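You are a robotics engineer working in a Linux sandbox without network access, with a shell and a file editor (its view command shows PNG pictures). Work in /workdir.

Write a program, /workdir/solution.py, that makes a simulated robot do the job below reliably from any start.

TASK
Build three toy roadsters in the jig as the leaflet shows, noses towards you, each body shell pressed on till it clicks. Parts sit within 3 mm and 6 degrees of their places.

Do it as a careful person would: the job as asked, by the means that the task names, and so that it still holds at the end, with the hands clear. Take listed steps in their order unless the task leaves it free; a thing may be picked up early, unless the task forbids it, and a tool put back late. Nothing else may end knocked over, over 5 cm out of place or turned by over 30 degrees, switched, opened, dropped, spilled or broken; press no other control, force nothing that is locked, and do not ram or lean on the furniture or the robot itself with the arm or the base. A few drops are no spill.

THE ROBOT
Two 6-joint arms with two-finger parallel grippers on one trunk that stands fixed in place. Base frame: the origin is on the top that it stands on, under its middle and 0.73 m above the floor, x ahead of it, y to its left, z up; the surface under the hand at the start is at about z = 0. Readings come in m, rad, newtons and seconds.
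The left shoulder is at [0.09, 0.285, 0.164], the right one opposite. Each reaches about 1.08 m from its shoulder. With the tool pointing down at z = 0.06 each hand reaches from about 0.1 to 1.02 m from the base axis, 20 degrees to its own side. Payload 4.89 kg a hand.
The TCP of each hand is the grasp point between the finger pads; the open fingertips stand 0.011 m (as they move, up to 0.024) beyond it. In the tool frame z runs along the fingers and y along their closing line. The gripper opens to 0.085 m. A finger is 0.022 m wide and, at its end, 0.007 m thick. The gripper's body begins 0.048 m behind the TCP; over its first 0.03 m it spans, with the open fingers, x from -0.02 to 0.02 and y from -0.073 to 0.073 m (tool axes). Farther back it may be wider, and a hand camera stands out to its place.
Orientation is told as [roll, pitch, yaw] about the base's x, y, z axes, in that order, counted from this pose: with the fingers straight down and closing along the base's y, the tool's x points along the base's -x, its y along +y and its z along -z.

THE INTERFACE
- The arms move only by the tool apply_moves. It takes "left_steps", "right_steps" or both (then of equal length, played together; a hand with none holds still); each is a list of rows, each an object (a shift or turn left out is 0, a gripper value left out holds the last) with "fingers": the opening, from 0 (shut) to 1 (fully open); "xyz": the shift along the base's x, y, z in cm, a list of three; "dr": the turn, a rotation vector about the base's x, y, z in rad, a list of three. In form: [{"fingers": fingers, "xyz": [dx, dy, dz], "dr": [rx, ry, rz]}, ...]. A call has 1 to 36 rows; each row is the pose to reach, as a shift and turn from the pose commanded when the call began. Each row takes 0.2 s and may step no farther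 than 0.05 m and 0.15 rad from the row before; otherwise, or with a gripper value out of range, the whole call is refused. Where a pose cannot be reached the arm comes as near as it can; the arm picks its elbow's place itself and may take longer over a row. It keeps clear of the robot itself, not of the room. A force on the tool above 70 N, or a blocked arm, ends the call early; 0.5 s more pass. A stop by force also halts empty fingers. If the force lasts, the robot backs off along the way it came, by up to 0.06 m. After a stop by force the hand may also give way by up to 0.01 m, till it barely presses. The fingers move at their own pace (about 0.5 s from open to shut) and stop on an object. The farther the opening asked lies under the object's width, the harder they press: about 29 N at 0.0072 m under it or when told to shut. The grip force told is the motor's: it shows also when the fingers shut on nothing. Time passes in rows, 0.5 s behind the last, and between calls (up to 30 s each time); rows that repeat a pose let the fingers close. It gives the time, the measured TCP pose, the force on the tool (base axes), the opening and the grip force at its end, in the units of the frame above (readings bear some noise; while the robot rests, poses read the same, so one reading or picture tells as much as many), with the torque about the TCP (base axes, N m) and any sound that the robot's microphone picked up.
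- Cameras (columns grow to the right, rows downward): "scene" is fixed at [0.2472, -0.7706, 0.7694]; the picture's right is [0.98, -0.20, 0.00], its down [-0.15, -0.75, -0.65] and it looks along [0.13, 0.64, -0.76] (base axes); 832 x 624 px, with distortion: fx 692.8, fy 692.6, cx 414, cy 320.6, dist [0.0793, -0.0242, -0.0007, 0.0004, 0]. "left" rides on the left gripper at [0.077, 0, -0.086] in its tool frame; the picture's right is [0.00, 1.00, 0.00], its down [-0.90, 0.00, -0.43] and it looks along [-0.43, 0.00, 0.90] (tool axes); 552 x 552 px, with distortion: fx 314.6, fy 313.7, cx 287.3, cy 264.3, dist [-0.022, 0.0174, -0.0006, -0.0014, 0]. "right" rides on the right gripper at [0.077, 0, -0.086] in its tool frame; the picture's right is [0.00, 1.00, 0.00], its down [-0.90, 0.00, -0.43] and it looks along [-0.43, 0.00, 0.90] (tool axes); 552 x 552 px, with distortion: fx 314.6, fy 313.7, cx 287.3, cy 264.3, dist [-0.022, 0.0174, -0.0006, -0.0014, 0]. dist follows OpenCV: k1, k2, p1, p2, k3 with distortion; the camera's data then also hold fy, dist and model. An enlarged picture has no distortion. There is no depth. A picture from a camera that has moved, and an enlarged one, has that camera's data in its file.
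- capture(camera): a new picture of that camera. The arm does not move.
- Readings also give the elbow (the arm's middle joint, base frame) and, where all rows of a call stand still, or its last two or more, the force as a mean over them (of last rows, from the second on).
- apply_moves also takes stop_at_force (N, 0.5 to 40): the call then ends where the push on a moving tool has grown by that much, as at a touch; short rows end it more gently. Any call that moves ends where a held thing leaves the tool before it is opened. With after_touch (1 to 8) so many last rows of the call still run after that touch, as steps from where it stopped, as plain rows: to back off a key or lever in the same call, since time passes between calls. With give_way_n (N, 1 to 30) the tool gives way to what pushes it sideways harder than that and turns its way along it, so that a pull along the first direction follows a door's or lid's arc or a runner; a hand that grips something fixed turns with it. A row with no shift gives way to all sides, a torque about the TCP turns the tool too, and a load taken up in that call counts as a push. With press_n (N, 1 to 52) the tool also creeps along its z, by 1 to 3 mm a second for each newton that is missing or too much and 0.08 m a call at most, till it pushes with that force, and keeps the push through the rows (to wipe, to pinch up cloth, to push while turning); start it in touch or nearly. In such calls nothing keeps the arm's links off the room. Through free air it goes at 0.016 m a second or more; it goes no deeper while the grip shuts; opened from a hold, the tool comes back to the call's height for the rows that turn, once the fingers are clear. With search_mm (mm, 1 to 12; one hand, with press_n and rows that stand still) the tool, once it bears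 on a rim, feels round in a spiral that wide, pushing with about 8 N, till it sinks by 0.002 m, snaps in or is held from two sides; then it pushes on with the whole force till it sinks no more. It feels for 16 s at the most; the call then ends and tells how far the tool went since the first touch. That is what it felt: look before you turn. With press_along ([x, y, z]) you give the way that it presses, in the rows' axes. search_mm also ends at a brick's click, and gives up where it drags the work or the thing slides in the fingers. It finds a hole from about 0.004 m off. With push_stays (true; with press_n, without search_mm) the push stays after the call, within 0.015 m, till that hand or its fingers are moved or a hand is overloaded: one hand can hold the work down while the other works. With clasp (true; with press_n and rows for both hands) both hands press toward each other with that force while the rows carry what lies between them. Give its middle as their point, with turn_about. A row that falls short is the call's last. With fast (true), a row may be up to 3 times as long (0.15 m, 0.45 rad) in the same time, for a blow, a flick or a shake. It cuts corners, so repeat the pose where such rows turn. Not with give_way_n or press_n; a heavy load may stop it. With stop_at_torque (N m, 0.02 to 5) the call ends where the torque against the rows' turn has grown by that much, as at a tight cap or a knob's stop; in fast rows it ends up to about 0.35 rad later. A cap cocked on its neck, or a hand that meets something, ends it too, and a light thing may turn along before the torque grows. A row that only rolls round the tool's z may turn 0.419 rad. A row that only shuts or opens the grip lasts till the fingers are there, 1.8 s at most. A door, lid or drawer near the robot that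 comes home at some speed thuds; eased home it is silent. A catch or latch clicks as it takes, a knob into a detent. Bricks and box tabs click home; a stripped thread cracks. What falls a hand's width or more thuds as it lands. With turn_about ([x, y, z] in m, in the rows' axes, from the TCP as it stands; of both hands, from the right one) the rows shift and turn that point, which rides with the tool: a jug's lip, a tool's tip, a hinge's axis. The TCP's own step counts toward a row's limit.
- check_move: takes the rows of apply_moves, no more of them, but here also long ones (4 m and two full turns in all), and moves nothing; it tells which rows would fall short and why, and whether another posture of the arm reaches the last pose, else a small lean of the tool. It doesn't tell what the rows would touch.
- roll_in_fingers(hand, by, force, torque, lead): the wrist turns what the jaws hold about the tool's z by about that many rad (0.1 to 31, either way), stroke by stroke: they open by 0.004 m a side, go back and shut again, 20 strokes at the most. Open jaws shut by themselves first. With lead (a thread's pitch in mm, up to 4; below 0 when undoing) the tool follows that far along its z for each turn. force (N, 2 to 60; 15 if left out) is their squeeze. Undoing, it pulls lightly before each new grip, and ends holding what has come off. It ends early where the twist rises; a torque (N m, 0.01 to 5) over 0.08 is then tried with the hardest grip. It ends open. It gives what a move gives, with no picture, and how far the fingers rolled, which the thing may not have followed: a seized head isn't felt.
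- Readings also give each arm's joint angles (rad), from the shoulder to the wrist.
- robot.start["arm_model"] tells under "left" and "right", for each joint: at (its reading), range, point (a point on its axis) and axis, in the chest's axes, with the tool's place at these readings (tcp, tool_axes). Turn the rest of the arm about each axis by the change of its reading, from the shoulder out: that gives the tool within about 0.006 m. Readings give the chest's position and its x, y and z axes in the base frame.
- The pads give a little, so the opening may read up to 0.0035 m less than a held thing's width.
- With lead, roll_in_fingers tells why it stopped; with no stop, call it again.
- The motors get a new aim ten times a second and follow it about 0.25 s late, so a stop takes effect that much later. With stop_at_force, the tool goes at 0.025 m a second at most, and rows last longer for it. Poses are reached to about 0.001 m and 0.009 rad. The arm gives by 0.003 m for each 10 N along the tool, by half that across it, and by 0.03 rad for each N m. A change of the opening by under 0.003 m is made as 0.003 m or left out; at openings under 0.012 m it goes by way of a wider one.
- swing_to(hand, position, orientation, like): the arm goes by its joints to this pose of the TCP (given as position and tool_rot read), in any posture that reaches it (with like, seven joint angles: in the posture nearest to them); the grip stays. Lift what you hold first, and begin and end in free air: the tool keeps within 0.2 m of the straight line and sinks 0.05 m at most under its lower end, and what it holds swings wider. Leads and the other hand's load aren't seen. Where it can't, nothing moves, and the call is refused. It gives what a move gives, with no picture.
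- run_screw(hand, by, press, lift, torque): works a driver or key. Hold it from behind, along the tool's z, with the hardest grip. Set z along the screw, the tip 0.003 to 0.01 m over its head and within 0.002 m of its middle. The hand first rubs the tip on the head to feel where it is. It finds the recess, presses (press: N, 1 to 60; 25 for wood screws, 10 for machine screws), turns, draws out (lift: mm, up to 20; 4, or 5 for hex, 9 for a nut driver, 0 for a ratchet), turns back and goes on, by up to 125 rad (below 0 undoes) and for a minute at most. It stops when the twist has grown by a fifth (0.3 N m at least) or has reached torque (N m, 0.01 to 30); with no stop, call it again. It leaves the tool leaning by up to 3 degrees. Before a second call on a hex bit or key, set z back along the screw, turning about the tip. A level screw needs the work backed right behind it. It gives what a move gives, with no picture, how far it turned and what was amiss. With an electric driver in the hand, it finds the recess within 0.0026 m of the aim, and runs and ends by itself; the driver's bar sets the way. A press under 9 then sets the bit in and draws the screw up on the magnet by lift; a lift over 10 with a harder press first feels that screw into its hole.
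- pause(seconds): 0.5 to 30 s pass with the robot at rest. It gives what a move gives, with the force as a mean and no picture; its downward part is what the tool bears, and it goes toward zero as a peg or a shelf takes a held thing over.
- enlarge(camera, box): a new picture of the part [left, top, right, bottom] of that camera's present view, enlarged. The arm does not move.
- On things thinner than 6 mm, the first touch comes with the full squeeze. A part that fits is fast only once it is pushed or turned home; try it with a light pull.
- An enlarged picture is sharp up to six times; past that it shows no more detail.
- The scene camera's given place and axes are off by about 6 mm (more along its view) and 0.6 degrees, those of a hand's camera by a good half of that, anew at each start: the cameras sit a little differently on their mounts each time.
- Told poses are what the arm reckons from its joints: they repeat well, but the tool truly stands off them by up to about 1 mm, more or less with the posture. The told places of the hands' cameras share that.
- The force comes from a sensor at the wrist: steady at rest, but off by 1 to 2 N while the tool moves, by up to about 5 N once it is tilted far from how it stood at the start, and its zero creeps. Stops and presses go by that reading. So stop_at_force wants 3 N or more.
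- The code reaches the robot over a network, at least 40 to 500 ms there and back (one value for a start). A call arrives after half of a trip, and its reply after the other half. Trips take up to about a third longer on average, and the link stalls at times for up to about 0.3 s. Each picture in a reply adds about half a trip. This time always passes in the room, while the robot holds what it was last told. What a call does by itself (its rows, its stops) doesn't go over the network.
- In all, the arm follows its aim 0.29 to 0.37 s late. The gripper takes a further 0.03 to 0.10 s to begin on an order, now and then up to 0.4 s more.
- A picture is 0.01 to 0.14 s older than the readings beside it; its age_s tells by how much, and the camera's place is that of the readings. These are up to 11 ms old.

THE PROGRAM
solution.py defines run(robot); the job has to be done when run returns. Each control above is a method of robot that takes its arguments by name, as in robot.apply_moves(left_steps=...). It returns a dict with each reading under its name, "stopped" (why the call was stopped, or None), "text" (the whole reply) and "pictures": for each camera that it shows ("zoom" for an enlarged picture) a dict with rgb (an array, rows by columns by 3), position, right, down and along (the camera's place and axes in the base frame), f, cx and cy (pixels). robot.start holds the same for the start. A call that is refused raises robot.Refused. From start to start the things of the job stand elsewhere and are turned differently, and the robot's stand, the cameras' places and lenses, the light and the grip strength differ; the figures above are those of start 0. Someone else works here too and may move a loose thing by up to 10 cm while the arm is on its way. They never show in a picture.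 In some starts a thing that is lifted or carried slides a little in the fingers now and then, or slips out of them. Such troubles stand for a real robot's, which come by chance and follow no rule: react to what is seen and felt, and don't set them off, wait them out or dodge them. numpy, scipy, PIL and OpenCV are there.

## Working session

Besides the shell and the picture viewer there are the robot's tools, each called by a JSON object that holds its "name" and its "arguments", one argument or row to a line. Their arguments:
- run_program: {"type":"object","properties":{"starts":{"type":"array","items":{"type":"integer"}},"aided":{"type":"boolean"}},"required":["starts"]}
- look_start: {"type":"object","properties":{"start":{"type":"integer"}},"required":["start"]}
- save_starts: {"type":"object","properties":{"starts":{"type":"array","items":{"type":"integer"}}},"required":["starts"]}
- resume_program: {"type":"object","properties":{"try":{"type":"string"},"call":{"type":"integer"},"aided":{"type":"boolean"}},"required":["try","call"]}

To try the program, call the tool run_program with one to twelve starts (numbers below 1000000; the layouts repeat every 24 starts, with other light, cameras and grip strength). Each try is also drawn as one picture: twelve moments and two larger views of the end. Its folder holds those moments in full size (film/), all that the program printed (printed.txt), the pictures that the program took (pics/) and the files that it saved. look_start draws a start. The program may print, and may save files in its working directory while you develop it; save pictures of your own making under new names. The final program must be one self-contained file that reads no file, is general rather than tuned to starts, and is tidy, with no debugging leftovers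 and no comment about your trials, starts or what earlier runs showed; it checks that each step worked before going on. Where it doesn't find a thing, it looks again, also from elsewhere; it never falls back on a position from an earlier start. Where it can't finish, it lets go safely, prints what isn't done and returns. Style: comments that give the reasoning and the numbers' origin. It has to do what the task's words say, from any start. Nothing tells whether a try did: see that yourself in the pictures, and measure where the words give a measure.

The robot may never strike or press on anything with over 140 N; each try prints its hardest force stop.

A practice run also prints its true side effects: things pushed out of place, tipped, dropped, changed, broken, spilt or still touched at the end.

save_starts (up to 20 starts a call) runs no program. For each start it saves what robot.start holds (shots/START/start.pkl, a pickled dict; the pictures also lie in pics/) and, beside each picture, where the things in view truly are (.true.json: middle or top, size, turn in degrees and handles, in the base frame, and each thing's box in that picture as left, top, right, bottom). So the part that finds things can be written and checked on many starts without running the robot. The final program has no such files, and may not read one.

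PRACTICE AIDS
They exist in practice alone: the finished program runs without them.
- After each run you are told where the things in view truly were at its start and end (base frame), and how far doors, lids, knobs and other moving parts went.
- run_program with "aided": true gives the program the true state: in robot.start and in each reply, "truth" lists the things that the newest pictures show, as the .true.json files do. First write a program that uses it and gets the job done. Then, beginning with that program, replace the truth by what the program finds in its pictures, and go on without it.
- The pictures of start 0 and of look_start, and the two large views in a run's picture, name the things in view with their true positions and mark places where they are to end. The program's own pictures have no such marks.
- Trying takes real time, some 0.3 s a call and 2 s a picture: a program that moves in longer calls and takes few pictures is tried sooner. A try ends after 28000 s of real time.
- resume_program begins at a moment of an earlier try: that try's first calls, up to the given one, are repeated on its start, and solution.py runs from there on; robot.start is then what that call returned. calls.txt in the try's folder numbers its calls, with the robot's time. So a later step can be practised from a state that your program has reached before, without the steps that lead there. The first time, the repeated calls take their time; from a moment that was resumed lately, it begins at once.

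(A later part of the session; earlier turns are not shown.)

```bash
cd /workdir; cat w/src/50_bench.py; cat w/src/60_finding.py
```

```text
# ---------------------------------------------------------------- getting about

OVER_PARTS = 0.056  # 12 mm over the windscreen of a finished roadster, the tallest thing but one
OVER_ALL = 0.33     # a TCP height at which the fingertips clear the leaflet, the tallest thing
WALL = 0.68         # the window sill behind the table begins at x = 0.70
FROM_ABOVE = (15, 30, 0, -15)   # leans in degrees; at 15, a hand's camera looks straight down
MIDDLE = np.array([0.29, 0.0, 0.0])     # of the stretch of table that both arms reach well


def raised(pose, height):
    """The pose, lifted to that height if it is lower."""
    return shift(z=max(height - pose[2, 3], 0.0)) @ pose


class Slot:
    """The place of one part: a seat on the part in another slot, which for a chassis is the jig."""

    def __init__(self, kind=None, base=None, seat=None, nest=None):
        self.kind, self.base, self.seat, self.nest = kind, base, seat, nest
        self.part = None
        self.fault = None   # what is amiss with a part that is in
        self.attempts = 0
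        self.searched = 0   # how many places have been searched since a part for it was last in hand
        self.tried = []     # the tool's poses in the grips that have been tried for it

    def __str__(self):
        end = ("front ", "", "rear ")[int(np.sign(self.seat[0, 3])) + 1]
        return f"{end}{self.kind.name} of roadster {self.nest + 1}"

    @property
    def pose(self):
        return self.base.part.pose @ self.seat


class Bench:
    """What is known to stand on the table, and the arms' ways over it. One arm works at a time."""

    def __init__(self, robot):
        self.arms = [Arm(robot, name) for name in ("right", "left")]
        self.at_work = self.arms[0]
        self.fixtures = [Thing(stand_shape(), np.eye(4))]
        self.fixtures += [Thing(pedestal_shape(), shift(*arm.base[:2])) for arm in self.arms]
        self.housings = [Thing(housing_shape(), shift(*arm.base[:2])) for arm in self.arms]
        self.loose = []
        self.rack = []      # the axles as they lay at first
        self.unseen = []    # places where something went wrong and that are yet to be looked at
        self.jig_seen_by = {}   # each arm's reckoning has errors of its own
        self.root = Slot()
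        self.slots = [Slot(CHASSIS, self.root, shift(y=(nest - 1) * NEST_PITCH * MM) @ seat, nest)
                      for nest in range(3) for seat in CHASSIS.seats]
        self.slots += [Slot(kind, base, seat, base.nest)
                       for kind in KINDS[1:] for base in self.slots for seat in kind.seats]

    @property
    def jig(self):
        return self.root.part

    @property
    def assembly(self):
        """The jig, then the parts that are in it."""
        return [slot.part for slot in (self.root, *self.slots) if slot.part]

    @property
    def wanted(self):
        """How many parts of each kind are not yet in the jig."""
        return collections.Counter(slot.kind for slot in self.slots if not slot.part)

    def roadster(self, nest):
        return [slot.part for slot in self.slots if slot.part and slot.nest == nest]

    def around(self, part):
        """The other things that are near enough to hide some of the part from a hand above it."""
        return [thing for thing in self.loose + self.assembly + self.fixtures if thing is not part
                and np.linalg.norm(thing.middle - part.middle) < thing.shape.radius + 0.08]

    def nearest_first(self, point):
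        return sorted(self.arms, key=lambda arm: np.linalg.norm(arm.base - point))

    def room(self, arm, pose, gap):
        """How far each piece of hand, wrist and load is from the tall things and the own shoulder."""
        posture = arm.posture(pose)
        if posture is None:
            return np.array([-1.0])
        pads = apply(pose, mirrored("y", (0, gap / 2, tip_reach(gap) - 0.012)))
        balls = np.vstack([posture.balls, np.insert(pads, 3, 0.017, axis=1)])
        if arm.load:
            balls = np.vstack([balls, np.insert(arm.carried(pose).corners, 3, 0.012, axis=1)])
        centres, radii = balls[:, :3], balls[:, 3]
        distances = [thing.distance(centres) for thing in self.fixtures + self.housings]
        distances.append(np.linalg.norm(centres - posture.shoulder, axis=1) - SHOULDER_RADIUS)
        distances.append(WALL - centres[:, 0])
        # The wrist's joints are drums, whose rims stand up to 0.025 out of their balls.
        distances.append(np.where(radii < WRIST_RADIUS, np.inf, centres[:, 2] - OVER_PARTS - 0.025))
        return np.min(distances, axis=0) - radii

    def routes(self, arm, start, goal, height, gap):
        """Lists of stops that lead up, across and down to the goal in free air; short ones first."""
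        hanging = [pose[2, 3] - arm.carried(pose).bottom for pose in (start, goal)
                   if arm.load]
        height = max(height, OVER_PARTS + max(hanging + [tip_reach(0)]))
        # What is too near to something at the outset must at least come no nearer.
        least = np.minimum(self.room(arm, start, gap), 0.0) - MM
        # Over the jig, or just beyond it, there is room to turn the hand.
        hubs = MIDDLE + [(0, 0.1 * arm.side, 0), (0.1, 0.05, 0)]
        for (x, y, _), level in itertools.product(hubs, (height, height + 0.1, OVER_ALL)):
            up, over = raised(start, level), raised(goal, level)
            direct = arm.line(up, over)
            hub = np.array([x, y, max(up[2, 3], over[2, 3])])
            before, halfway, after = (shift(*hub - pose[:3, 3]) @ pose
                                      for pose in (up, direct[len(direct) // 2], over))
            for via in ([], [halfway], [before, after], [tool_pose(hub)]):
                stops = [up, *via, over, goal]
                rows = [row for a, b in zip([start] + stops, stops) for row in arm.line(a, b)]
                if all((self.room(arm, row, gap) >= least).all() for row in rows):
                    yield stops

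    def make_way(self, arm):
        """Fold the other arm away."""
        for other in self.arms:
            if other is not arm:
                self.park(other)
        self.at_work = arm

    def park(self, arm):
        """Fold an arm away; out of a tight corner, it first goes back the way it came."""
        while not (arm.resting or self.go(arm, arm.rest)):
            if not arm.trail:
                raise Trouble(f"the {arm.name} arm finds no way to its rest")
            stop = arm.trail.pop()
            arm.move(raised(arm.aim, stop[2, 3]), stop)

    def go(self, arm, goal, height=0.0, gap=None, onward=()):
        """Take the hand to the goal, crossing at that height or more; gives whether there is a way.

        It does not set out unless it could go on from there to the `onward` poses.
        """
        if self.room(arm, goal, gap or arm.gap).min() < 0:
            return False
        for stops in itertools.islice(self.routes(arm, arm.aim, goal, height, gap or arm.gap), 5):
            if arm.reaches(arm.way(*stops, *onward)):
                arm.trail = []
                arm.move(*stops, gap=gap)
                arm.trail = stops[:-2]
                return True
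        return False

    def face(self, arm, point, distance, leans=FROM_ABOVE, yaws=(0, 45, -45, 90, -90)):
        """Aim the arm's camera at the point; gives whether one of these turns and leans allows it."""
        for yaw, lean in itertools.product(yaws, leans):
            pose = tool_pose((0, 0, 0), -arm.side * yaw * DEG, lean * DEG)
            # The middle of what the fingers leave free lies 12 degrees above the optical axis.
            target = apply(pose @ arm.mount @ turn(x=12 * DEG), (0, 0, distance))
            pose = shift(*point - target) @ pose
            if self.room(arm, pose, WIDE_OPEN).min() > 0.01 and self.go(arm, pose, gap=WIDE_OPEN):
                return True
        return False

    def view_of(self, place, distance=0.32, leans=FROM_ABOVE):
        """A whole picture of a place, or None. From 0.32 m it shows 0.5 by 0.3 m at 1 px per mm."""
        for arm in self.nearest_first(place):
            self.make_way(arm)
            if self.face(arm, place, distance, leans):
                return arm.look()
        return None


# ---------------------------------------------------------------- finding

# Places that together show the table within reach, then the same ground again from between them.
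SURVEY = [np.array([x, y, 0.0]) for x, y in (
    (0.2, -0.3), (0.41, -0.3), (0.2, 0.3), (0.43, 0.3), (0.2, 0), (0.45, 0), (0.3, -0.5), (0.3, 0.5),
    (0.12, -0.18), (0.12, 0.18), (0.56, 0.2), (0.54, 0.45))]
SURE = 0.45         # the merit that true parts reach in a survey, and clutter does not
BY_CHANCE = 0.35    # among the parts in the jig, this much of any contour lies on some edge


def find_large(view, shape, step, screens):
    """The best match of a large thing that faces the robot within 45 degrees, or None."""
    poses = [turn(z=angle) for angle in np.arange(-45 * DEG, 45 * DEG, step / shape.radius)]
    found = []
    for score, pose in scan(view, shape, poses, step, screens, 2)[:8]:
        thing = Thing(shape, pose)
        # The camera's mount is not yet known, which shows as an error in height and tilt.
        motion = align([view], [thing], pose, spread(8, 8, 8, 1, 1, 3), (6, 5, 4, 3, 2, 1.5), screens)
        thing.pose = motion @ pose
        # Two edges of a wall fit a corner of the leaflet well, so it counts how much of it is seen.
        thing.merit = view.support([thing], screens) * min(1.0, 1.5 * view.share(thing, screens))
        found.append(thing)
    return max((thing for thing in found if thing.merit > SURE), key=MERIT, default=None)


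def find_leaflet(bench):
    """Note where the leaflet stands, looking from above it, so that the hands can keep off it."""
    for arm in bench.arms:
        arm.move(raised(arm.aim, OVER_ALL))
    for (y, lean), arm in itertools.product(((0.25, -10), (0.12, -20), (0.4, -5)), bench.arms):
        if bench.go(arm, tool_pose((0.3, y * arm.side, 0.38), 0, lean * DEG), OVER_ALL, WIDE_OPEN):
            view = arm.look()
            leaflet = find_large(view, LEAFLET, 8 * MM, bench.fixtures)
            note("leaflet", view, [t for t in [leaflet] if t], leaflet and (leaflet.merit, six(leaflet.pose)))
            if leaflet:
                # The margin is for the camera's mount, which is not yet calibrated.
                bench.fixtures.append(Thing(leaflet_shape(margin=8), leaflet.pose))
                return
    raise Trouble("the leaflet is not in sight, so the hands cannot be kept off it")


def find_jig(bench):
    for place in (MIDDLE, *SURVEY):
        view = bench.view_of(place)
        jig = view and find_large(view, JIG, 4 * MM, bench.fixtures)
        if jig:
            note("jig", view, [jig], jig.merit, six(jig.pose))
            bench.root.part = jig
            return
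    raise Trouble("the jig is not in sight")


def calibrate(bench, arm):
    """Find the camera's true mount, and the jig's place, from views of the jig from several sides.

    The told mount is up to a centimetre off, and the parts have less than 1 mm of play.
    """
    bench.make_way(arm)
    jig = bench.jig
    guess = np.concatenate([np.zeros(6), jig.pose[:2, 3], [heading(jig.pose)]])
    doubt = np.concatenate([spread(3, 3, 6, 0.4, 0.4, 0.4), [5 * MM, 5 * MM, DEG]])
    sightings = []

    def unpack(x):
        return arm.told_mount @ nudge(x[:6]), shift(*x[6:8]) @ turn(z=x[8])

    def misses(x):
        mount, pose = unpack(x)
        errors = [(view.pixels(apply(inverse(view.hand.pose @ mount) @ pose, points)) - pixels)
                  / view.scale(jig.middle) / MM for view, points, pixels in sightings]
        return np.concatenate([np.concatenate(errors).ravel(), (x - guess) / doubt])

    # Turning the hand tells the mount's error from the jig's; the last three are spares.
    for yaw, lean, distance in ((0, 20, 0.24), (0, -10, 0.17), (90, 0, 0.19), (170, 0, 0.18),
                                (130, 15, 0.22), (50, 10, 0.2), (-30, 0, 0.2)):
        if not bench.face(arm, jig.middle, distance, (lean, lean + 15), (yaw, yaw - 30)):
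            continue
        view = arm.look(apply(jig.pose, grid(0.06, 0.1, 0.02)))
        poses = [shift(*depth * MM * view.camera[:3, 2]) @ turned(jig.pose, angle * DEG)
                 for depth in range(-20, 21, 4) for angle in (-1, 0, 1)]
        seen = best_fit([view], jig, poses, grid(0.016, 0.016, 2 * MM), 2.5 * MM, spread(6, 6, 6, 2, 2, 2))
        note("calibrate", view, [seen])
        if seen.merit > 0.7:
            points = view.outline([seen])[0][::5]
            sightings.append((view, apply(inverse(seen.pose), points), view.project(points)))
            arm.mount, jig.pose = unpack(least_squares(misses, guess, x_scale=MM).x)
        if len(sightings) == 4:
            bench.jig_seen_by[arm] = jig.pose
            note("mount", None, [], arm.name, six(inverse(arm.told_mount) @ arm.mount), six(jig.pose), np.sqrt(np.mean(least_squares(misses, guess, x_scale=MM).fun ** 2)))
            return
    raise Trouble(f"the {arm.name} camera does not see the jig from enough sides")


def refit_assembly(bench, view, nest=None, screens=()):
    """Move the jig and all in it to where this view sees them, then one roadster within its nest.

    The jig is screwed down, but the arm's errors vary with its posture; a chassis has 0.6 mm of play.
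    """
    def refit(things, doubt, screens):
        motion = align([view], things, things[0].pose, doubt, (2, 1.5, 1, 0.7, 0.6), screens)
        for thing in things:
            thing.pose = motion @ thing.pose

    back = bench.jig_seen_by[bench.at_work] @ inverse(bench.jig.pose)
    for thing in bench.assembly:
        thing.pose = back @ thing.pose
    refit(bench.assembly, spread(0.6, 0.6, 0.4, 0.05, 0.05, 0.2), screens)
    if bench.roadster(nest):
        refit(bench.roadster(nest), spread(0.7, 0.4, 0.01, 0.01, 0.01, 0.5), [bench.jig, *screens])


def refit_lying(view, part, reach, screens):
    """A part that lies flat, as it fits best near where it is believed to be, either way round."""
    round_ = part.kind is AXLE
    poses = [turned(part.pose, (angle + flip) * DEG)
             for angle in np.linspace(-7.5, 7.5, 7) for flip in ((0,) if round_ else (0, 180))]
    doubt = spread(3, 3, 3, 2, 0.01, 4) if round_ else spread(3, 3, 1, 0.5, 0.5, 4)
    return best_fit([view], part, poses, grid(reach, reach, 1.2 * MM), 1.2 * MM, doubt, screens, 5)


def refit_askew(views, part, screens):
    """The same for a part that may lean on something, at any height."""
    round_ = part.kind is AXLE
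    ray, middle = unit(part.middle - views[0].eye), shift(*part.shape.middle)
    angles = (-7 * DEG, 0, 7 * DEG)
    poses = [part.pose @ middle @ turn(*tip) @ inverse(middle)
             for tip in itertools.product(angles, (0,) if round_ else angles, angles)]
    shifts = np.concatenate([grid(0.006, 0.006, 1.5 * MM) + depth * MM * ray for depth in range(-6, 7, 3)])
    doubt = spread(5, 5, 5, 8, 0.01 if round_ else 8, 8)
    poses = [pose for _, pose in best_matches(views, part.shape, poses, shifts, 1.5 * MM, 4)]
    return best_fit(views, part, poses, IN_PLACE, 1.5 * MM, doubt, screens, 3)


def right_way_round(view, part, screens):
    """The part, or the part turned end for end if that is better backed where the two differ.

    Only the bevels and the bumper tell a chassis's nose, which is a tenth of its contour.
    """
    if part.kind is AXLE:
        return part
    other = best_fit([view], part, [part.pose @ turn(z=np.pi)], grid(0.004, 0.004, MM), MM,
                     spread(3, 3, 3, 3, 3, 3), screens, 2)
    contours = [view.outline([fit], screens) for fit in (part, other)]
    apart = cdist(*(view.project(points) for points, _, _ in contours)) > MM * view.scale(part.middle)
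    backings = [view.backing(*(column[own] for column in contour), least=8)
                for contour, own in zip(contours, (apart.all(1), apart.all(0)))]
    return other if backings[1] > backings[0] + 0.15 and other.merit > part.merit - 0.02 else part


def parts_in(view, kind, screens):
    """The likely parts of a kind that stand upright on the table (or lie in the rack) in a view."""
    lying = shift(z=(WHEEL_RADIUS + RACK_FLOOR) * MM) if kind is AXLE else np.eye(4)
    poses = [turn(z=angle * DEG) @ lying for angle in range(0, 180 if kind is AXLE else 360, 6)]
    tried = []
    for score, pose in scan(view, kind.shape, poses, 3 * MM, screens, 3 * len(kind.seats))[:24]:
        if score > 0.22 and all(np.linalg.norm(pose[:3, 3] - place) > 7 * MM for place in tried):
            tried.append(pose[:3, 3])
            part = refit_lying(view, kind.at(pose), 0.01, screens)
            # An axle's few edges also fit a piece of any larger part fairly well.
            part.merit -= 0.1 * (kind is AXLE)
            if part.merit > SURE and view.share(part, screens) > 0.4:
                yield part


def lies_flat(part):
    """Whether the part stands upright on the table or in the rack."""
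    return tilt(part.pose) < 3 * DEG and part.bottom < (RACK_FLOOR + 3) * MM


def near(one, other):
    return np.linalg.norm(one.middle - other.middle) < one.shape.radius + other.shape.radius


def overlap(one, other):
    """Whether two things take up the same room, more than a touch would explain."""
    return near(one, other) and any(
        (a.distance(b.points) < 0).mean() > 0.1
        or np.linalg.norm(a.middle - b.middle) < 0.006 and a.kind is b.kind
        for a, b in ((one, other), (other, one)))


def take_stock(bench, found):
    """Keep the best of the old and new matches, as many of each kind as are not yet in the jig."""
    wanted, kept = bench.wanted, []
    for part in sorted(bench.loose + found, key=MERIT, reverse=True):
        # A fit may be 2 mm too low. A shell is hollow, and may have other parts within it.
        lifted = part.at(shift(z=2 * MM) @ part.pose)
        solid = [thing for thing in bench.assembly if part.kind is not SHELL or thing.kind in (None, SHELL)]
        if wanted[part.kind] and not (any(overlap(part, other) for other in kept)
                                      or any(overlap(lifted, other) for other in solid)):
            wanted[part.kind] -= 1
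            kept.append(part)
    bench.loose = kept


def survey(bench, place):
    """Look at a place for parts that lie flat."""
    view = bench.view_of(place)
    if view:
        screens = bench.fixtures + bench.assembly
        for part in bench.loose:
            # What should be found again counts for little if it is not.
            if lies_flat(part) and view.share(part, screens) > 0.8:
                part.merit *= 0.7
        take_stock(bench, [part for kind in bench.wanted for part in parts_in(view, kind, screens)])
        note("survey", view, bench.loose, " ".join(f"{p.kind.name[-4:]}{p.merit:.2f}" for p in bench.loose))


def attitudes(kind, yaws, pitches, rolls):
    """Poses of a part about its middle, from angles in degrees."""
    return [turn(z=yaw * DEG) @ turn(y=pitch * DEG) @ turn(x=roll * DEG) @ shift(*-kind.shape.middle)
            for yaw, pitch, roll in itertools.product(yaws, pitches, rolls)]


def stray_sites(view, kind, place):
    """Middles and turns (degrees) of what looks most like such a part within 0.12 m of a place."""
    poses = attitudes(kind, range(0, 180, 5), (0,), range(0, 360, 30))
    # Its lowest corner is taken to be 8 mm up, between the table and the nests.
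    poses = [shift(z=0.008 - kind.at(pose).bottom) @ pose for pose in poses]
    tiles = place + grid(TILE / 2, TILE / 2, TILE / 2)[[0, 2, 6, 8]]
    sites = []
    for _, pose in scan(view, kind.shape, poses, 3 * MM, (), 60, tiles):
        middle, yaw = kind.at(pose).middle, np.arctan2(pose[1, 0], pose[0, 0]) / DEG
        if all(np.linalg.norm(middle - other) > 0.015 or 20 < (yaw - angle) % 180 < 160
               for other, angle in sites):
            sites.append((middle, yaw))
    return sites[:7]


def stray_at(views, kind, middle, yaw):
    """The better fits of a part at a site, of those on each of its sides and either way round."""
    round_ = kind is AXLE
    # The second view tells how far up the first one's ray it is: from the table to a roadster's top.
    rise = (views[0].eye - middle) / (views[0].eye - middle)[2]
    shifts = np.concatenate([grid(0.003, 0.003, 0.003) + height * MM * rise for height in range(0, 37, 3)])
    doubt = spread(5, 5, 5, 10, 0.01 if round_ else 10, 10)
    fits = []
    for flip, side in itertools.product((0,) if round_ else (0, 180), (0, 90, 180, 270)):
        poses = attitudes(kind, yaw + flip + np.array([-4, 0, 4]), (0,) if round_ else range(-24, 25, 12),
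                          range(side - 36, side + 37, 18))
        poses = [shift(*middle - (middle[2] + kind.at(pose).bottom) * rise) @ pose for pose in poses]
        fits.append(best_fit(views, kind.at(poses[0]), poses, shifts, 3 * MM, doubt, count=2))
    fits = [fit for fit in fits if fit.bottom > -5 * MM]
    return [fit for fit in fits if fit.merit > max(0.3, max(map(MERIT, fits)) - 0.2)]


def rolled_up(axle):
    """An axle is the same however it has rolled; this gives the one whose z points most nearly up."""
    up = axle.pose[2, :3]
    return axle.at(axle.pose @ turn(y=np.arctan2(up[0], up[2])))


def refit_stray(views, part, known):
    """The part as it fits both views best, with a merit that is wary of the clutter around it."""
    screens = [thing for thing in known if near(part, thing)]
    part = refit_askew(views, rolled_up(part) if part.kind is AXLE else part, screens)
    part.merit *= min(1.0, 0.4 + min(view.share(part, screens) for view in views))
    # A part on its back shows little but its outline, and so fits an upright one fairly well.
    part.merit -= 0.1 * (tilt(part.pose) > 120 * DEG)
    if screens:
        part.merit -= max(0.0, np.mean([view.transparency(part, screens) for view in views]) - BY_CHANCE)
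    return part


def is_borne(part, things):
    """Whether the part lies on the table, on the rack or on one of the things."""
    gaps = [a.distance(b.points).min() for thing in things if near(part, thing)
            for a, b in ((part, thing), (thing, part))]
    return part.bottom > -3 * MM and (part.bottom < 12 * MM or min(gaps, default=1.0) < 4 * MM)


def find_strays(bench, views, kind, place):
    """Note the parts of a kind that two views of a place show, however they lie."""
    known = bench.assembly + [part for part in bench.loose if part.kind is not kind]
    for view in views:
        view.explained = view.project(view.outline(known)[0])
    # A part may also have dropped straight into a seat.
    seated = [kind.at(slot.pose) for slot in bench.slots
              if slot.kind is kind and slot.base.part and not slot.part]
    likely = [part for part in bench.loose + seated
              if part.kind is kind and all(view.share(part, bench.fixtures) > 0.7 for view in views)]
    guesses = [part for site in stray_sites(views[0], kind, place) for part in stray_at(views, kind, *site)]
    fits = [refit_stray(views, part, known) for part in likely + guesses]
    found = [part for part in fits if part.merit > SURE and is_borne(part, bench.assembly + bench.loose)]
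    note("stray0", views[0], likely + known, len(likely))
    note("stray", views[1], sorted(found, key=MERIT)[::-1][:1] + known, kind.name, place / MM, *[x for p in sorted(found, key=MERIT)[::-1][:1] for x in (p.merit, six(p.pose))])
    bench.loose = [part for part in bench.loose if part not in likely]
    take_stock(bench, found)


def recount(bench, views):
    """Empty the slots whose parts have been knocked out; a part that is in keeps those under it in."""
    for slot in reversed(bench.slots):
        if slot.part and bench.roadster(slot.nest)[-1].kind is slot.kind:
            screens = bench.around(slot.part)
            seen = best_fit(views, slot.part, [slot.part.pose], grid(0.002, 0.003, MM), MM,
                            spread(1, 1, 0.5, 1, 1, 2), screens)
            if all(view.share(seen, screens) > 0.5 and view.support([seen], screens) < BY_CHANCE
                   for view in views):
                note("KNOCKED", views[0], [slot.part], slot)
                print(f"The {slot} has been knocked out of its seat.")
                slot.part = None


def seek_strays(bench, kind, place):
    """Look closely, from above and from 30 degrees aside, at a place where a part may have fallen."""
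    views = [bench.view_of(place, 0.24, leans) for leans in ((15, 22, 8), (-15, 45, -25))]
    if all(views):
        refit_assembly(bench, views[-1])
        find_strays(bench, views, kind, place)
        recount(bench, views)
        for other in bench.wanted - collections.Counter(part.kind for part in bench.loose):
            if other is not kind:
                find_strays(bench, views, other, place)
```

```bash
cd /workdir; cat w/src/70_handling.py
```

```text
# ---------------------------------------------------------------- picking up

HOVER = 0.07    # this far above its grip, a part is in the middle of the hand's picture
SEEN = 0.55     # from close by, a true fit has a support of 0.65 to 0.9, and one 1 mm off under 0.55
# In a tight place the fingers may go aside, stop short, and open less beyond the part's width (mm).
LEEWAYS = list(itertools.product((0, 7, -7), (0, 2, 3.5, 5), (12, 8, 5)))

Grip = collections.namedtuple("Grip", "cost arm part pinch hold gap")


def finger_room(pose, gap, things):
    """How far fingers, palm and camera are from the table and the things."""
    points = apply(pose, hand_shape(round(gap / MM)).points)
    centres, radii = apply(pose, BODY_BALLS[:, :3]), BODY_BALLS[:, 3]
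    things = [thing for thing in things if np.linalg.norm(thing.middle - pose[:3, 3]) < 0.25]
    return min([points[:, 2].min(), (centres[:, 2] - radii).min()]
               + [thing.distance(points).min() for thing in things]
               + [(cdist(thing.points, centres) - radii).min() for thing in things])


def holds_of(pinch):
    """The tool's poses on the part for a pinch: either way round, at several leans."""
    leans = (0,) if pinch.snug else (0, 10, 20, 30, 42, 57, -12, -25, -40)
    for flip, lean in itertools.product((0, np.pi), np.multiply(leans, DEG)):
        # A leaning pad's lower corner, 11 mm from its middle, takes the place of its tip.
        yield (pinch.frame @ shift(z=11 * MM * abs(np.sin(lean))) @ turn(z=flip) @ turn(y=lean)
               @ TOOL_DOWN @ shift(z=-tip_reach(pinch.width)))


def grips(bench, part, seat=None):
    """The ways to hold a part that leave room where it lies: to put it into a seat, or else any."""
    neighbours = [thing for thing in bench.loose + bench.assembly if thing is not part]
    pinches, leeways = (part.kind.pinches, LEEWAYS) if seat is None else (part.kind.pinches[:1], LEEWAYS[:6])
    for pinch in pinches:
        for arm, hold in itertools.product(bench.arms, holds_of(pinch)):
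            poses = [pose @ hold for pose in (part.pose, seat) if pose is not None]
            slant = max(tilt(pose @ TOOL_DOWN) for pose in poses)
            room = min(bench.room(arm, backed(pose, back), pinch.width + 12 * MM).min()
                       for pose in poses for back in (0, HOVER))
            if slant > 62 * DEG or room < 0:
                continue
            if pinch.slant:
                slant = tilt(inverse(pinch.frame) @ hold @ TOOL_DOWN)
            for aside, short, spare in leeways:
                gap, eased = pinch.width + spare * MM, hold @ shift(aside * MM, 0, -short * MM)
                if not (aside and pinch.snug) and finger_room(part.pose @ eased, gap, neighbours) > MM:
                    # The right slant counts most; then room to spare, a short reach, and keeping on.
                    cost = (abs(slant - pinch.slant) / (10 * DEG) + 100 * max(0.02 - room, 0)
                            + abs(aside) / 3 + short + (12 - spare) / 4
                            + 2 * np.linalg.norm(part.middle - arm.base) + 0.5 * arm.resting
                            + 0.1 * abs(heading(poses[-1])) - 2 * part.merit)
                    yield Grip(cost, arm, part, pinch, eased, gap)
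                    break


def reach_for(bench, slot):
    """Bring a hand over the part that is best taken for the slot; gives the grip, or None.

    Whatever has fallen on the jig comes first, since it is in the way.
    """
    def cost(grip):
        """A grip that has been tried, and has left the part where it was, gives way to others."""
        changes = [difference(grip.part.pose @ grip.hold, pose) for pose in slot.tried]
        return grip.cost + 3 * sum((np.abs(change) < spread(6, 6, 6, 6, 6, 6)).all() for change in changes)

    fallen = [part for part in bench.loose if bench.jig.distance(part.corners * (1, 1, 0)).min() < MM]
    fitting = [part for part in bench.loose if part.kind is slot.kind]
    for parts, seat in (([part for part in fallen if part in fitting], slot.pose), (fallen, None),
                        (fitting, slot.pose), (fitting, None)):
        options = [grip for part in parts for grip in grips(bench, part, seat)]
        note("NOGRIP", None, [], *[six(p.pose) for p in parts]) if parts and seat is None and not options else 0
        for grip in sorted(options, key=cost)[:10]:
            bench.make_way(grip.arm)
            pose = grip.part.pose @ grip.hold
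            note("grip", None, [], grip.arm.name, grip.cost, "pinch", grip.part.kind.pinches.index(grip.pinch), six(inverse(grip.pinch.frame) @ grip.hold @ TOOL_DOWN)[3:], grip.gap / MM, six(grip.part.pose))
            if bench.go(grip.arm, backed(pose, HOVER), gap=grip.gap, onward=[pose]):
                return grip
    return None


def surroundings(part, margin):
    return np.concatenate([part.corners + offset for offset in grid(margin, margin, margin)])


def search_on(bench, slot):
    """Look at one more place: first all over the table for parts that lie flat, then for any."""
    nests = [other.pose[:3, 3] * (1, 1, 0) for other in bench.slots if other.kind is CHASSIS]
    searches = [functools.partial(survey, bench, place) for place in SURVEY]
    searches += [functools.partial(seek_strays, bench, slot.kind, place) for place in nests + SURVEY]
    if slot.searched == len(searches):
        raise Impasse(f"no {slot.kind.name} is to be found within reach")
    slot.searched += 1
    searches[slot.searched - 1]()


def close_in(bench, slot):
    """Get a hand over a part for the slot, and see from close by just how that lies."""
    for _ in range(4):
        while (grip := reach_for(bench, slot)) is None:
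            search_on(bench, slot)
        part, screens = grip.part, bench.around(grip.part)
        view = grip.arm.look(surroundings(part, 0.012))
        fits = [refit_lying(view, part, 0.012, screens)] if tilt(part.pose) < 3 * DEG else []
        if not fits or fits[0].merit < 0.65:
            fits.append(refit_askew([view], part, screens))
        seen = right_way_round(view, max(fits, key=MERIT), screens)
        note("locate", view, [seen, *[t for t in screens if t.kind or t.shape is JIG]], part.kind.name, six(seen.pose), six(inverse(part.pose) @ seen.pose))
        if seen.merit < SEEN:
            bench.loose.remove(part)
            raise Trouble(f"the {part.kind.name} is not where it was seen")
        change = np.linalg.norm(seen.corners - part.corners, axis=1).max()
        part.pose, part.merit = seen.pose, seen.merit
        # The grip was chosen for the old pose: it stands if little has changed and it still has room.
        neighbours = [thing for thing in bench.loose + bench.assembly if thing is not part]
        if change < 8 * MM and finger_room(part.pose @ grip.hold, grip.gap, neighbours) > 0.3 * MM:
            return grip
    raise Trouble(f"the {slot.kind.name} looks different each time")


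def pick(bench, grip):
    """Close the fingers on the part that the hand hovers over, and see that they have it."""
    _, arm, part, pinch, hold, _ = grip
    kind, pose = part.kind, part.pose @ hold
    arm.move(backed(pose, 0.03))
    if arm.feel(pose, 6, pace=3 * MM) and np.linalg.norm(difference(arm.pose, pose)[:3]) > 3 * MM:
        arm.move(backed(arm.aim, 0.05))
        raise Trouble(f"the fingers met something beside the {kind.name}")
    arm.grip(pinch.width)
    note("closed", None, [], arm.gap / MM, six(inverse(pose) @ arm.pose), arm.reply[arm.name + "_ft_force"], arm.reply[arm.name + "_gripper_force"])
    # The closing fingers centre the part and square it; only x, z and pitch stay as they were.
    miss = inverse(arm.pose) @ pose
    miss = shift(miss[0, 3], 0, miss[2, 3]) @ turn(y=rotation_vector(miss)[1])
    arm.load = kind.at(miss @ inverse(hold))
    if pinch is SHELL.pinches[0]:
        arm.load.shape = shell_shape(round(arm.gap / pinch.width, 2))
    # A part that is only to be laid down again need not sit exactly.
    if not (arm.holds and (pinch is not kind.pinches[0]
                           or refit_load(arm, arm.look(part.corners), bench.around(part)))):
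        arm.release()
        raise Trouble(f"the fingers did not get hold of the {kind.name} as planned")
    bench.loose.remove(part)
    draw_out(bench, arm)


def draw_out(bench, arm):
    """If an arm's base overhangs the load, slide it out low over the table by the shortest free way."""
    def covered(pose):
        points = arm.carried(shift(z=0.1) @ pose).points
        return any(housing.distance(points).min() < 0.012 for housing in bench.housings)

    def free(pose):
        load = arm.carried(pose)
        return (finger_room(pose, arm.gap, bench.loose) > MM
                and all(part.distance(load.points).min() > MM for part in bench.loose if near(load, part)))

    if covered(arm.aim):
        start = shift(z=3 * MM) @ arm.aim
        for offset in sorted(grid(0.07, 0.07, 0.007), key=np.linalg.norm):
            goal = shift(*offset) @ start
            rows = arm.line(start, goal, 5 * MM)
            if (not covered(goal) and bench.room(arm, goal, arm.gap).min() > 0
                    and all(map(free, rows)) and arm.reaches(rows)):
                note("draw out", None, [], offset / MM)
                arm.move(start)
                arm.feel(goal, 8, pace=4 * MM)
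                return


def refit_load(arm, view, screens=()):
    """See how the load sits in the fingers, where it may slide or tip; gives whether it is seen."""
    part, tool = arm.carried(view.hand.pose), view.hand.pose
    # The pads hold it about 6 mm behind their tips. An axle held by its ends turns without showing it.
    pivot = tool @ shift(z=tip_reach(arm.gap) - 6 * MM)
    spins = part.kind is AXLE and arm.width == AXLE.pinches[0].width
    poses = [pivot @ turn(y=pitch * DEG) @ inverse(pivot) @ part.pose
             for pitch in ((0,) if spins else range(-44, 45, 2))]
    shifts = grid(0.012, 0.008, 0.8 * MM)[:, [0, 2, 1]] @ tool[:3, :3].T
    pitch = 0.01 if spins else 1
    stayed = best_fit([view], part, [part.pose], IN_PLACE, 0.8 * MM,
                      spread(0.4, 0.5, 0.3, 0.7, pitch, 0.7), screens, frame=pivot)
    poses = [pose for _, pose in best_matches([view], part.shape, poses, shifts, 0.8 * MM, 8)]
    slid = best_fit([view], part, poses, IN_PLACE, 0.8 * MM, spread(3, 0.7, 3, 1.5, 4 * pitch, 1.5),
                    screens, 8, pivot)
    seen = slid if slid.merit > stayed.merit + 0.04 else stayed
    note("held", view, [seen], "SLID" if seen is slid else "stayed", stayed.merit, six(inverse(part.pose) @ stayed.pose), slid.merit, six(inverse(part.pose) @ slid.pose), arm.gap / MM)
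    if seen.merit > SEEN:
        arm.load.pose = inverse(tool) @ seen.pose
    return seen.merit > SEEN


def free_spots(bench, radius, start):
    """Places on the table between the arms with that much room around them, nearest first."""
    spots = MIDDLE + (0.05, 0, 0) + grid(0.12, 0.24, 0.03)
    things = [bench.jig] + bench.fixtures + bench.loose + bench.rack
    room = np.min([thing.distance(spots + (0, 0, 0.005)) for thing in things], axis=0)
    lack = np.maximum(radius - room, 0)
    return spots[np.argsort(50 * lack + np.linalg.norm(spots - start, axis=1))][:5]


def layings(arm):
    """The tool's attitudes, with an opening for each, in which the load may be let go; best first.

    A part tips upright from 54 degrees on its side, or from 72 on its end: between the fingers, which
    open wide for it. One that cannot be turned that far is laid down as it was taken.
    """
    for angle in range(0, 73, 6):
        for sign in {np.sign(angle), -np.sign(angle)}:
            yield turn(y=sign * angle * DEG) @ inverse(arm.load.pose), WIDE_OPEN if angle > 30 else None
            if 0 < angle <= 54:
                yield turn(x=sign * angle * DEG) @ inverse(arm.load.pose), None
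    yield shift(*-arm.carried(arm.aim).middle) @ arm.aim, None


def lay_down(bench, arm):
    """Lay the load on a free spot of the table, as nearly upright as the hand can turn it there."""
    load = arm.carried(arm.aim)
    spots = free_spots(bench, load.shape.radius + 0.03, load.middle)
    for pose, gap in layings(arm):
        gap = gap or arm.width + 14 * MM
        lowest, fingers = arm.carried(pose).bottom, finger_room(pose, gap, [])
        # A hand that reaches under the part leaves it that far to fall.
        if lowest - fingers > 6 * MM:
            continue
        for spot, angle in itertools.product(spots, (0, 45, -45, 90, -90, 135, -135, 180)):
            goal = (shift(*spot[:2], -min(lowest, fingers - MM))
                    @ turn(z=heading(arm.aim) - heading(pose) + angle * DEG) @ pose)
            if (all(bench.room(arm, backed(goal, back), gap).min() > 0 for back in (0, 0.05))
                    and finger_room(goal, gap, bench.loose + bench.assembly + bench.rack) > 0
                    and bench.go(arm, shift(z=0.02) @ goal, onward=[goal])):
                arm.feel(goal, 5)
                note("laid", None, [], six(arm.carried(arm.pose).pose), tilt(arm.carried(arm.pose).pose) / DEG, 'hand', tilt(arm.pose @ TOOL_DOWN) / DEG)
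                arm.release(gap)
                return spot
    raise Trouble(f"there is no room to lay the {load.kind.name} down")


# ---------------------------------------------------------------- putting in

def line_up(bench, arm, slot):
    """Bring the load over its seat, seeing both in one picture."""
    name = slot.kind.name
    for _ in range(4):
        goal = slot.pose @ inverse(arm.load.pose)
        if finger_room(goal, arm.gap, bench.assembly) < -0.8 * MM:
            raise Trouble(f"the {name} has slid so that the fingers would be in its way")
        over = shift(z=OVER_PARTS - arm.carried(goal).bottom) @ goal
        if not bench.go(arm, over, onward=[goal]):
            raise Trouble(f"there is no way to the jig with the {name}")
        view = arm.look(np.concatenate([arm.carried(arm.pose).corners,
                                        apply(slot.pose, grid(0.04, 0.04, 0.04))]))
        if not refit_load(arm, view):
            raise Trouble(f"the {name} is not in the fingers as it was taken")
        part = arm.carried(view.hand.pose)
        refit_assembly(bench, view, slot.nest, [part])
        note("over", view, [part, slot.base.part, *[t for t in bench.assembly if t is not slot.base.part]], six(inverse(slot.pose) @ part.pose), 'jig', six(inverse(bench.jig_seen_by[arm]) @ bench.jig.pose))
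        change = difference(slot.pose @ inverse(arm.load.pose), goal)
        if (np.abs(change) < spread(3, 3, 2, 3, 3, 3)).all():
            return
    raise Trouble(f"the {name} keeps sliding in the fingers")


def insert(bench, arm, slot):
    """Lower the load into its seat. If it bears too high up, lift it and aim a little aside."""
    for again, x in enumerate((0, 0, 0.8, -0.8)):
        line_up(bench, arm, slot)
        goal = slot.pose @ shift(x * MM) @ inverse(arm.load.pose)
        # An axle's thin rod must not be pressed on the floor: it is let go 2 mm short, in its slot.
        depth = 2 * MM if slot.kind is AXLE else -1.5 * MM
        if not arm.feel(shift(z=slot.kind.entry) @ goal, 6, pace=5 * MM):
            arm.feel(shift(z=depth) @ goal, 6, pace=1.5 * MM)
        miss = inverse(slot.pose) @ arm.carried(arm.pose).pose
        note("touch", None, [], six(miss), arm.reply[arm.name + "_ft_force"], bool(arm.reply["stopped"]), arm.gap / MM)
        if miss[2, 3] < slot.kind.bears:
            return
        if again and miss[2, 3] > min(slot.kind.entry, 13 * MM):    # no rim of a seat stands higher
            raise Trouble(f"something is in the way of the {slot}")
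    raise Trouble(f"the {slot} does not go in")


def press_home(arm, clicks):
    """Press down, harder each time, till there are more clicks than that; push fits take 6 to 24 N."""
    for force in (18, 27, 36, 48):
        if arm.clicks == clicks:
            arm.follow([arm.aim] * 10, press_n=force, press_along=[0, 0, -1])
            note("press", None, [], force, six(arm.pose @ TOOL_DOWN), arm.reply[arm.name + "_ft_force"], arm.reply.get("heard"), arm.gap / MM)
    return arm.clicks > clicks


def look_at_seat(bench, arm, slot):
    """The part as it fits best in or just over the slot."""
    part = slot.kind.at(slot.pose)
    view = arm.look(np.concatenate([part.corners, apply(slot.pose, grid(0.06, 0.06, 0.06))]))
    refit_assembly(bench, view, slot.nest, [part])
    shifts = np.concatenate([grid(0.004, 0.003, MM) + (0, 0, z * MM) for z in range(-3, 10)])
    doubt = spread(2, 1, 1, 2, 0.01 if slot.kind is AXLE else 2, 2)
    screens = bench.around(part)
    seated = best_fit([view], part, [slot.pose], grid(0.002, 0.002, MM), MM, doubt * (1, 1, 0.4, 1, 1, 1), screens)
    raised_ = best_fit([view], part, [slot.pose], shifts, MM, doubt, screens)
    part = right_way_round(view, raised_ if raised_.merit > seated.merit + 0.04 else seated, screens)
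    note("seated", view, [part, *bench.assembly], str(slot), six(inverse(slot.pose) @ part.pose), 'jig', six(inverse(bench.jig_seen_by[arm]) @ bench.jig.pose))
    return part


def fill(bench, slot):
    """Fetch a part, put it into the slot, and see that it sits there.

    A part that cannot be put in the way it had to be taken stays in the hand, to be laid down.
    """
    grip = close_in(bench, slot)
    slot.tried.append(grip.part.pose @ grip.hold)
    pick(bench, grip)
    slot.searched = 0
    if grip.pinch is not slot.kind.pinches[0]:
        return
    arm, clicks = grip.arm, grip.arm.clicks
    insert(bench, arm, slot)
    if slot.kind is SHELL and not press_home(arm, clicks):
        slot.fault = "was not heard to click"
    arm.release()
    part = look_at_seat(bench, arm, slot)
    miss = difference(part.pose, slot.pose)
    # A seated part is within its play. A shell is fast by now, and is judged with its roadster.
    seated = part.merit > SEEN and (np.abs(miss) < spread(1.2, 2, 1.5, 2.3, 2, 4)).all()
    if not seated and slot.kind is not SHELL:
        raise Trouble(f"the {slot} is not in its seat")
    slot.part = part.at(displaced(slot.pose, seated * miss * (1, 1, 0, 0, 0, 1)))


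# ---------------------------------------------------------------- the job

ATTEMPTS = 16   # for one part; then the job is given up


def get_bearings(bench):
    find_leaflet(bench)
    find_jig(bench)
    for arm in bench.arms:
        calibrate(bench, arm)
        for place in SURVEY[:4]:
            if place[1] * arm.side > 0:
                survey(bench, place)
    bench.rack = [part.at(part.pose) for part in bench.loose if part.kind is AXLE]


def tidy_up(bench, kind):
    """Empty the hand, and look how things lie where it was emptied or where something went wrong."""
    if bench.at_work.load:
        bench.unseen.append(lay_down(bench, bench.at_work))
    while bench.unseen:
        place = bench.unseen.pop()
        survey(bench, place)
        seek_strays(bench, kind, place)


def build(bench):
    """Fill the slots in the leaflet's order."""
    while slot := next((slot for slot in bench.slots if not slot.part), None):
        if slot.attempts == ATTEMPTS:
            raise Impasse(f"the {slot} failed {ATTEMPTS} times")
        slot.attempts += 1
        try:
            tidy_up(bench, slot.kind)
            fill(bench, slot)
        except Trouble as trouble:
            note("TROUBLE", None, [], slot, trouble)
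            print(f"Trying again: {trouble}.")
            bench.unseen.append(bench.at_work.pose[:3, 3] * (1, 1, 0))


def inspect(bench):
    """Look at the finished roadsters, and note any that is off by the task's 3 mm or 6 degrees."""
    arm = bench.at_work
    if not bench.face(arm, bench.jig.middle, 0.24):
        raise Trouble("the finished roadsters cannot be looked at")
    view = arm.look(bench.jig.corners)
    refit_assembly(bench, view)
    for slot in bench.slots:
        if slot.kind is SHELL:
            seen = refit_lying(view, slot.part, 0.005, bench.around(slot.part))
            miss = difference(seen.pose, slot.base.pose @ slot.seat)
            note("final", view, [seen], miss[:3] / MM, miss[3:] / DEG)
            if seen.merit < SURE or np.linalg.norm(miss[:3]) > 3 * MM or np.linalg.norm(miss[3:]) > 6 * DEG:
                slot.fault = "is not seen in its place"


def withdraw(bench, arm):
    """Set down whatever the hand still holds, right where it is, and fold the arm away."""
    try:
        if arm.load:
            arm.feel(shift(z=-arm.carried(arm.aim).bottom) @ arm.aim, 4)
            arm.release()
        bench.park(arm)
    except Trouble as trouble:
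        print(f"The {arm.name} arm stays where it is: {trouble}.")


def run(robot):
    bench = Bench(robot)
    try:
        get_bearings(bench)
        build(bench)
        inspect(bench)
    except (Trouble, Impasse) as reason:
        print(f"Stopped: {reason}.")
    withdraw(bench, bench.at_work)
    undone = [f"the {slot} {slot.fault or 'is not in'}" for slot in bench.slots
              if slot.fault or not slot.part]
    print("Not done: " + "; ".join(undone) + "." if undone else "Three roadsters stand in the jig.")
```

```bash
cd /workdir; cat w/sh.sh; grep -n TROUBLE runs/019_start59/notes.txt | cut -c1-200; cat runs/019_start59/printed.txt | head -20; awk 'length > 105' w/src/*.py | grep -v '^ *note(' ; python3 -m pyflakes --version; cat w/dev.py
```

```text
#!/bin/bash
# usage: sh.sh run from to [exclude]
awk -v a=$2 -v b=$3 '{n=substr($1,2)+0} n>=a && n<=b' /workdir/runs/$1/notes.txt | grep -v -E "\] (survey|calibrate|mount|leaflet|stray0|${4:-over|closed}) " | sed -E 's/ c[0-9]+ [0-9]+s\]/]/; s/  */ /g; s/([0-9])\.[0-9]([] ,])/\1\2/g; s/-0([] ])/0\1/g; s/ of roadster /#/g; s/ jig \[[^]]*\]//; s/stayed [0-9.]+ \[[^]]*\] [0-9.]+ \[[^]]*\]//; s/wheel |seat |body //g' | cut -c1-170
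78:[77 c166 390s] TROUBLE  rear wheel axle of roadster 3 the wheel axle slipped out of the fingers 
118:[117 c244 554s] TROUBLE  seat tub of roadster 3 there is no way to the jig with the seat tub 
Trying again: the wheel axle slipped out of the fingers.
Trying again: there is no way to the jig with the seat tub.
Three roadsters stand in the jig.
END 834s sim, 1527s real
    return np.interp(gap / MM, (0, 28, 36, 46, 60, 70, 85), (24.3, 23.8, 23.3, 21.8, 19, 16.2, 11.2)) * MM
    Pinch(37.6, (37.3, 0, 8), yaw=90, snug=True), *[Pinch(6.1, (2, y, 13), snug=True) for y in (18, -18)],
        motion = align(views, [thing.at(pose)], pose if frame is None else frame, doubt, reaches, screens)
        seen = best_fit([view], jig, poses, grid(0.016, 0.016, 2 * MM), 2.5 * MM, spread(6, 6, 6, 2, 2, 2))
    shifts = np.concatenate([grid(0.006, 0.006, 1.5 * MM) + depth * MM * ray for depth in range(-6, 7, 3)])
        solid = [thing for thing in bench.assembly if part.kind is not SHELL or thing.kind in (None, SHELL)]
    shifts = np.concatenate([grid(0.003, 0.003, 0.003) + height * MM * rise for height in range(0, 37, 3)])
        poses = attitudes(kind, yaw + flip + np.array([-4, 0, 4]), (0,) if round_ else range(-24, 25, 12),
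    guesses = [part for site in stray_sites(views[0], kind, place) for part in stray_at(views, kind, *site)]
    pinches, leeways = (part.kind.pinches, LEEWAYS) if seat is None else (part.kind.pinches[:1], LEEWAYS[:6])
        return grip.cost + 3 * sum((np.abs(change) < spread(6, 6, 6, 6, 6, 6)).all() for change in changes)
                and all(part.distance(load.points).min() > MM for part in bench.loose if near(load, part)))
    seated = best_fit([view], part, [slot.pose], grid(0.002, 0.002, MM), MM, doubt * (1, 1, 0.4, 1, 1, 1), screens)
            if seen.merit < SURE or np.linalg.norm(miss[:3]) > 3 * MM or np.linalg.norm(miss[3:]) > 6 * DEG:


import pickle, time
np.set_printoptions(suppress=True, precision=2, linewidth=200)
_LOG = []
_print = print
def say(*a):
    with open('notes.txt', 'a') as f: _print(*a, file=f)
_T0 = time.time()
_STATE = dict(truth=None, clock=0, calls=0)
def six(p):
    return np.concatenate([p[:3, 3] / MM, rotation_vector(p) / DEG])
def _fmt(r):
    if isinstance(r, np.ndarray): return '[' + ' '.join('%.1f' % v for v in r.ravel()) + ']'
    return '%.2f' % r if isinstance(r, float) else str(r)
def note(tag, view, things, *rest):
    n = len(_LOG)
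    sup = [round(float(view.support([t], [o for o in things if o is not t])), 2) for t in things[:2]] if view is not None and tag != 'survey' else ''
    tr = ''
    if view is not None and view.truth and things and things[0].kind and tag != 'survey':
        c = [t for t in view.truth if things[0].kind.name in t['name']]
        if c:
            t = min(c, key=lambda t: np.linalg.norm(t['centre'] - things[0].middle))
            tr = f"TRUE {[round(v * 1000) for v in t['centre']]} y{wrap((t['yaw'] + 90) * DEG) / DEG:.0f} t{t.get('tilt')}"
    say(f"[{n} c{_STATE['calls']} {_STATE['clock']:.0f}s] {tag}", sup, *map(_fmt, rest), tr)
    entry = dict(tag=tag, things=[(t.kind.name if t.kind else 'jig' if t.shape is JIG else 'leaflet', t.pose.copy()) for t in things])
    if view is not None:
        entry.update(f=view.f, centre=view.centre, tool=view.hand.pose, camera=view.camera, gap=view.gap, pic=view.pic, truth=view.truth)
    _LOG.append(entry)
_look = Arm.look
_PICS = [0]
def _look2(self, *a, **k):
    v = _look(self, *a, **k)
    v.gap, v.pic, v.truth = self.gap, _PICS[0], _STATE['truth']
    _PICS[0] += 1
    return v
Arm.look = _look2
class _Robot:
    def __init__(s, r): s.r = r; s.start = r.start; s.Refused = r.Refused
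    def __getattr__(s, name):
        def call(**k):
            _STATE['calls'] += 1
            reply = getattr(s.r, name)(**k)
            _STATE['clock'] = reply.get('clock') or _STATE['clock']
            if name == 'enlarge': _STATE['truth'] = reply.get('truth')
            if name == 'check_move' and 'fall short' in reply['text']: say('  check:', reply['text'][:160].replace('\n', ' '))
            return reply
        return call
_run = run
def run(robot):
    try:
        _run(_Robot(robot))
    finally:
        pickle.dump(_LOG, open('log.pkl', 'wb'))
        print(f"END {_STATE['clock']:.0f}s sim, {time.time() - _T0:.0f}s real")
python3.13: No module named pyflakes
```

```bash
cd /workdir; sed -n 112,132p runs/019_start59/notes.txt | cut -c1-260
```

```text
[111 c234 539s] touch  [0.1 0.6 -0.1 0.0 -0.0 0.1] [-0.3, 0.1, 4.1] False 27.40 
[112 c237 542s] seated [0.81, 0.79] seat tub of roadster 2 [0.1 0.5 0.2 0.0 0.1 0.0] jig [0.1 -0.2 0.1 -0.0 0.0 -0.1] TRUE [282, 71, 30] y0 t0
[113 c237 542s] grip  right 6.15 pinch 0 [0.0 57.0 0.0] 39.00 [133.4 -288.2 0.3 0.0 0.1 0.8] 
[114 c240 547s] locate [0.85, 0.0] seat tub [133.8 -289.0 -0.0 -0.0 0.2 1.0] [0.3 -0.7 -0.3 -0.0 0.1 0.2] TRUE [134, -288, 13] y1 t0
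[115 c243 554s] closed  27.40 [0.3 -0.2 0.1 -0.2 -0.0 0.1] [0.1, -1.6, 0.8] 32.30 
[116 c244 554s] held [0.82] stayed 0.82 [-0.2 -0.4 0.1 -0.2 0.1 0.6] 0.83 [-0.3 -0.4 -0.1 -0.5 0.1 0.6] 27.40 TRUE [134, -289, 13] y2 t0
[117 c244 554s] TROUBLE  seat tub of roadster 3 there is no way to the jig with the seat tub 
[118 c247 564s] laid  [430.5 30.0 0.3 0.2 0.0 91.5] 0.19 hand 56.72 
[119 c254 577s] survey  hell0.96 hell0.90  tub0.83 hell0.74 
[120 c260 591s] stray0 [0.8, 0.44] 1 TRUE [431, 30, 13] y92 t0
[121 c260 591s] stray [0.72, 0.67] seat tub [430.0 30.0 0.0] 0.78 [430.8 29.6 0.8 -0.3 0.3 90.9] TRUE [431, 30, 13] y92 t0
[122 c265 624s] survey  hell0.88  tub0.78 hell0.75 hell0.75 
[123 c271 647s] stray0 [0.0, 0.0] 0 
[124 c271 647s] stray [0.0, 0.0] seat tub [153.6 -288.8 0.0] 
[125 c271 647s] grip  right -0.00 pinch 0 [0.0 0.0 180.0] 39.00 [430.8 29.6 0.8 -0.3 0.3 90.9] 
[126 c274 681s] locate [0.85, 0.0] seat tub [429.8 29.8 0.1 0.0 0.1 91.0] [0.2 1.0 -0.7 0.1 -0.3 0.1] TRUE [431, 30, 13] y92 t0
[127 c277 688s] closed  27.40 [-0.2 0.4 -0.7 0.1 -0.2 -0.0] [-0.9, -0.1, 3.4] 32.10 
[128 c278 688s] held [0.88] stayed 0.88 [-0.4 0.1 0.2 -0.0 -0.1 -0.2] 0.89 [-0.3 0.1 0.4 -0.1 -0.2 -0.2] 27.40 TRUE [431, 30, 13] y91 t0
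[129 c282 700s] held [0.88] stayed 0.88 [-0.0 -0.0 -0.0 -0.0 0.2 0.1] 0.88 [-0.2 -0.0 -0.2 -0.0 0.4 0.1] 27.40 TRUE [284, 157, 69] y-1 t0
[130 c282 700s] over [0.88, 0.82] [1.1 -1.0 38.9 -0.2 0.1 -0.2] jig [-0.6 0.5 0.3 0.0 -0.0 0.0] TRUE [284, 157, 69] y-1 t0
[131 c284 706s] touch  [0.0 0.1 -0.1 -0.1 0.2 -0.0] [-0.4, -0.3, 5.1] False 27.40 
```

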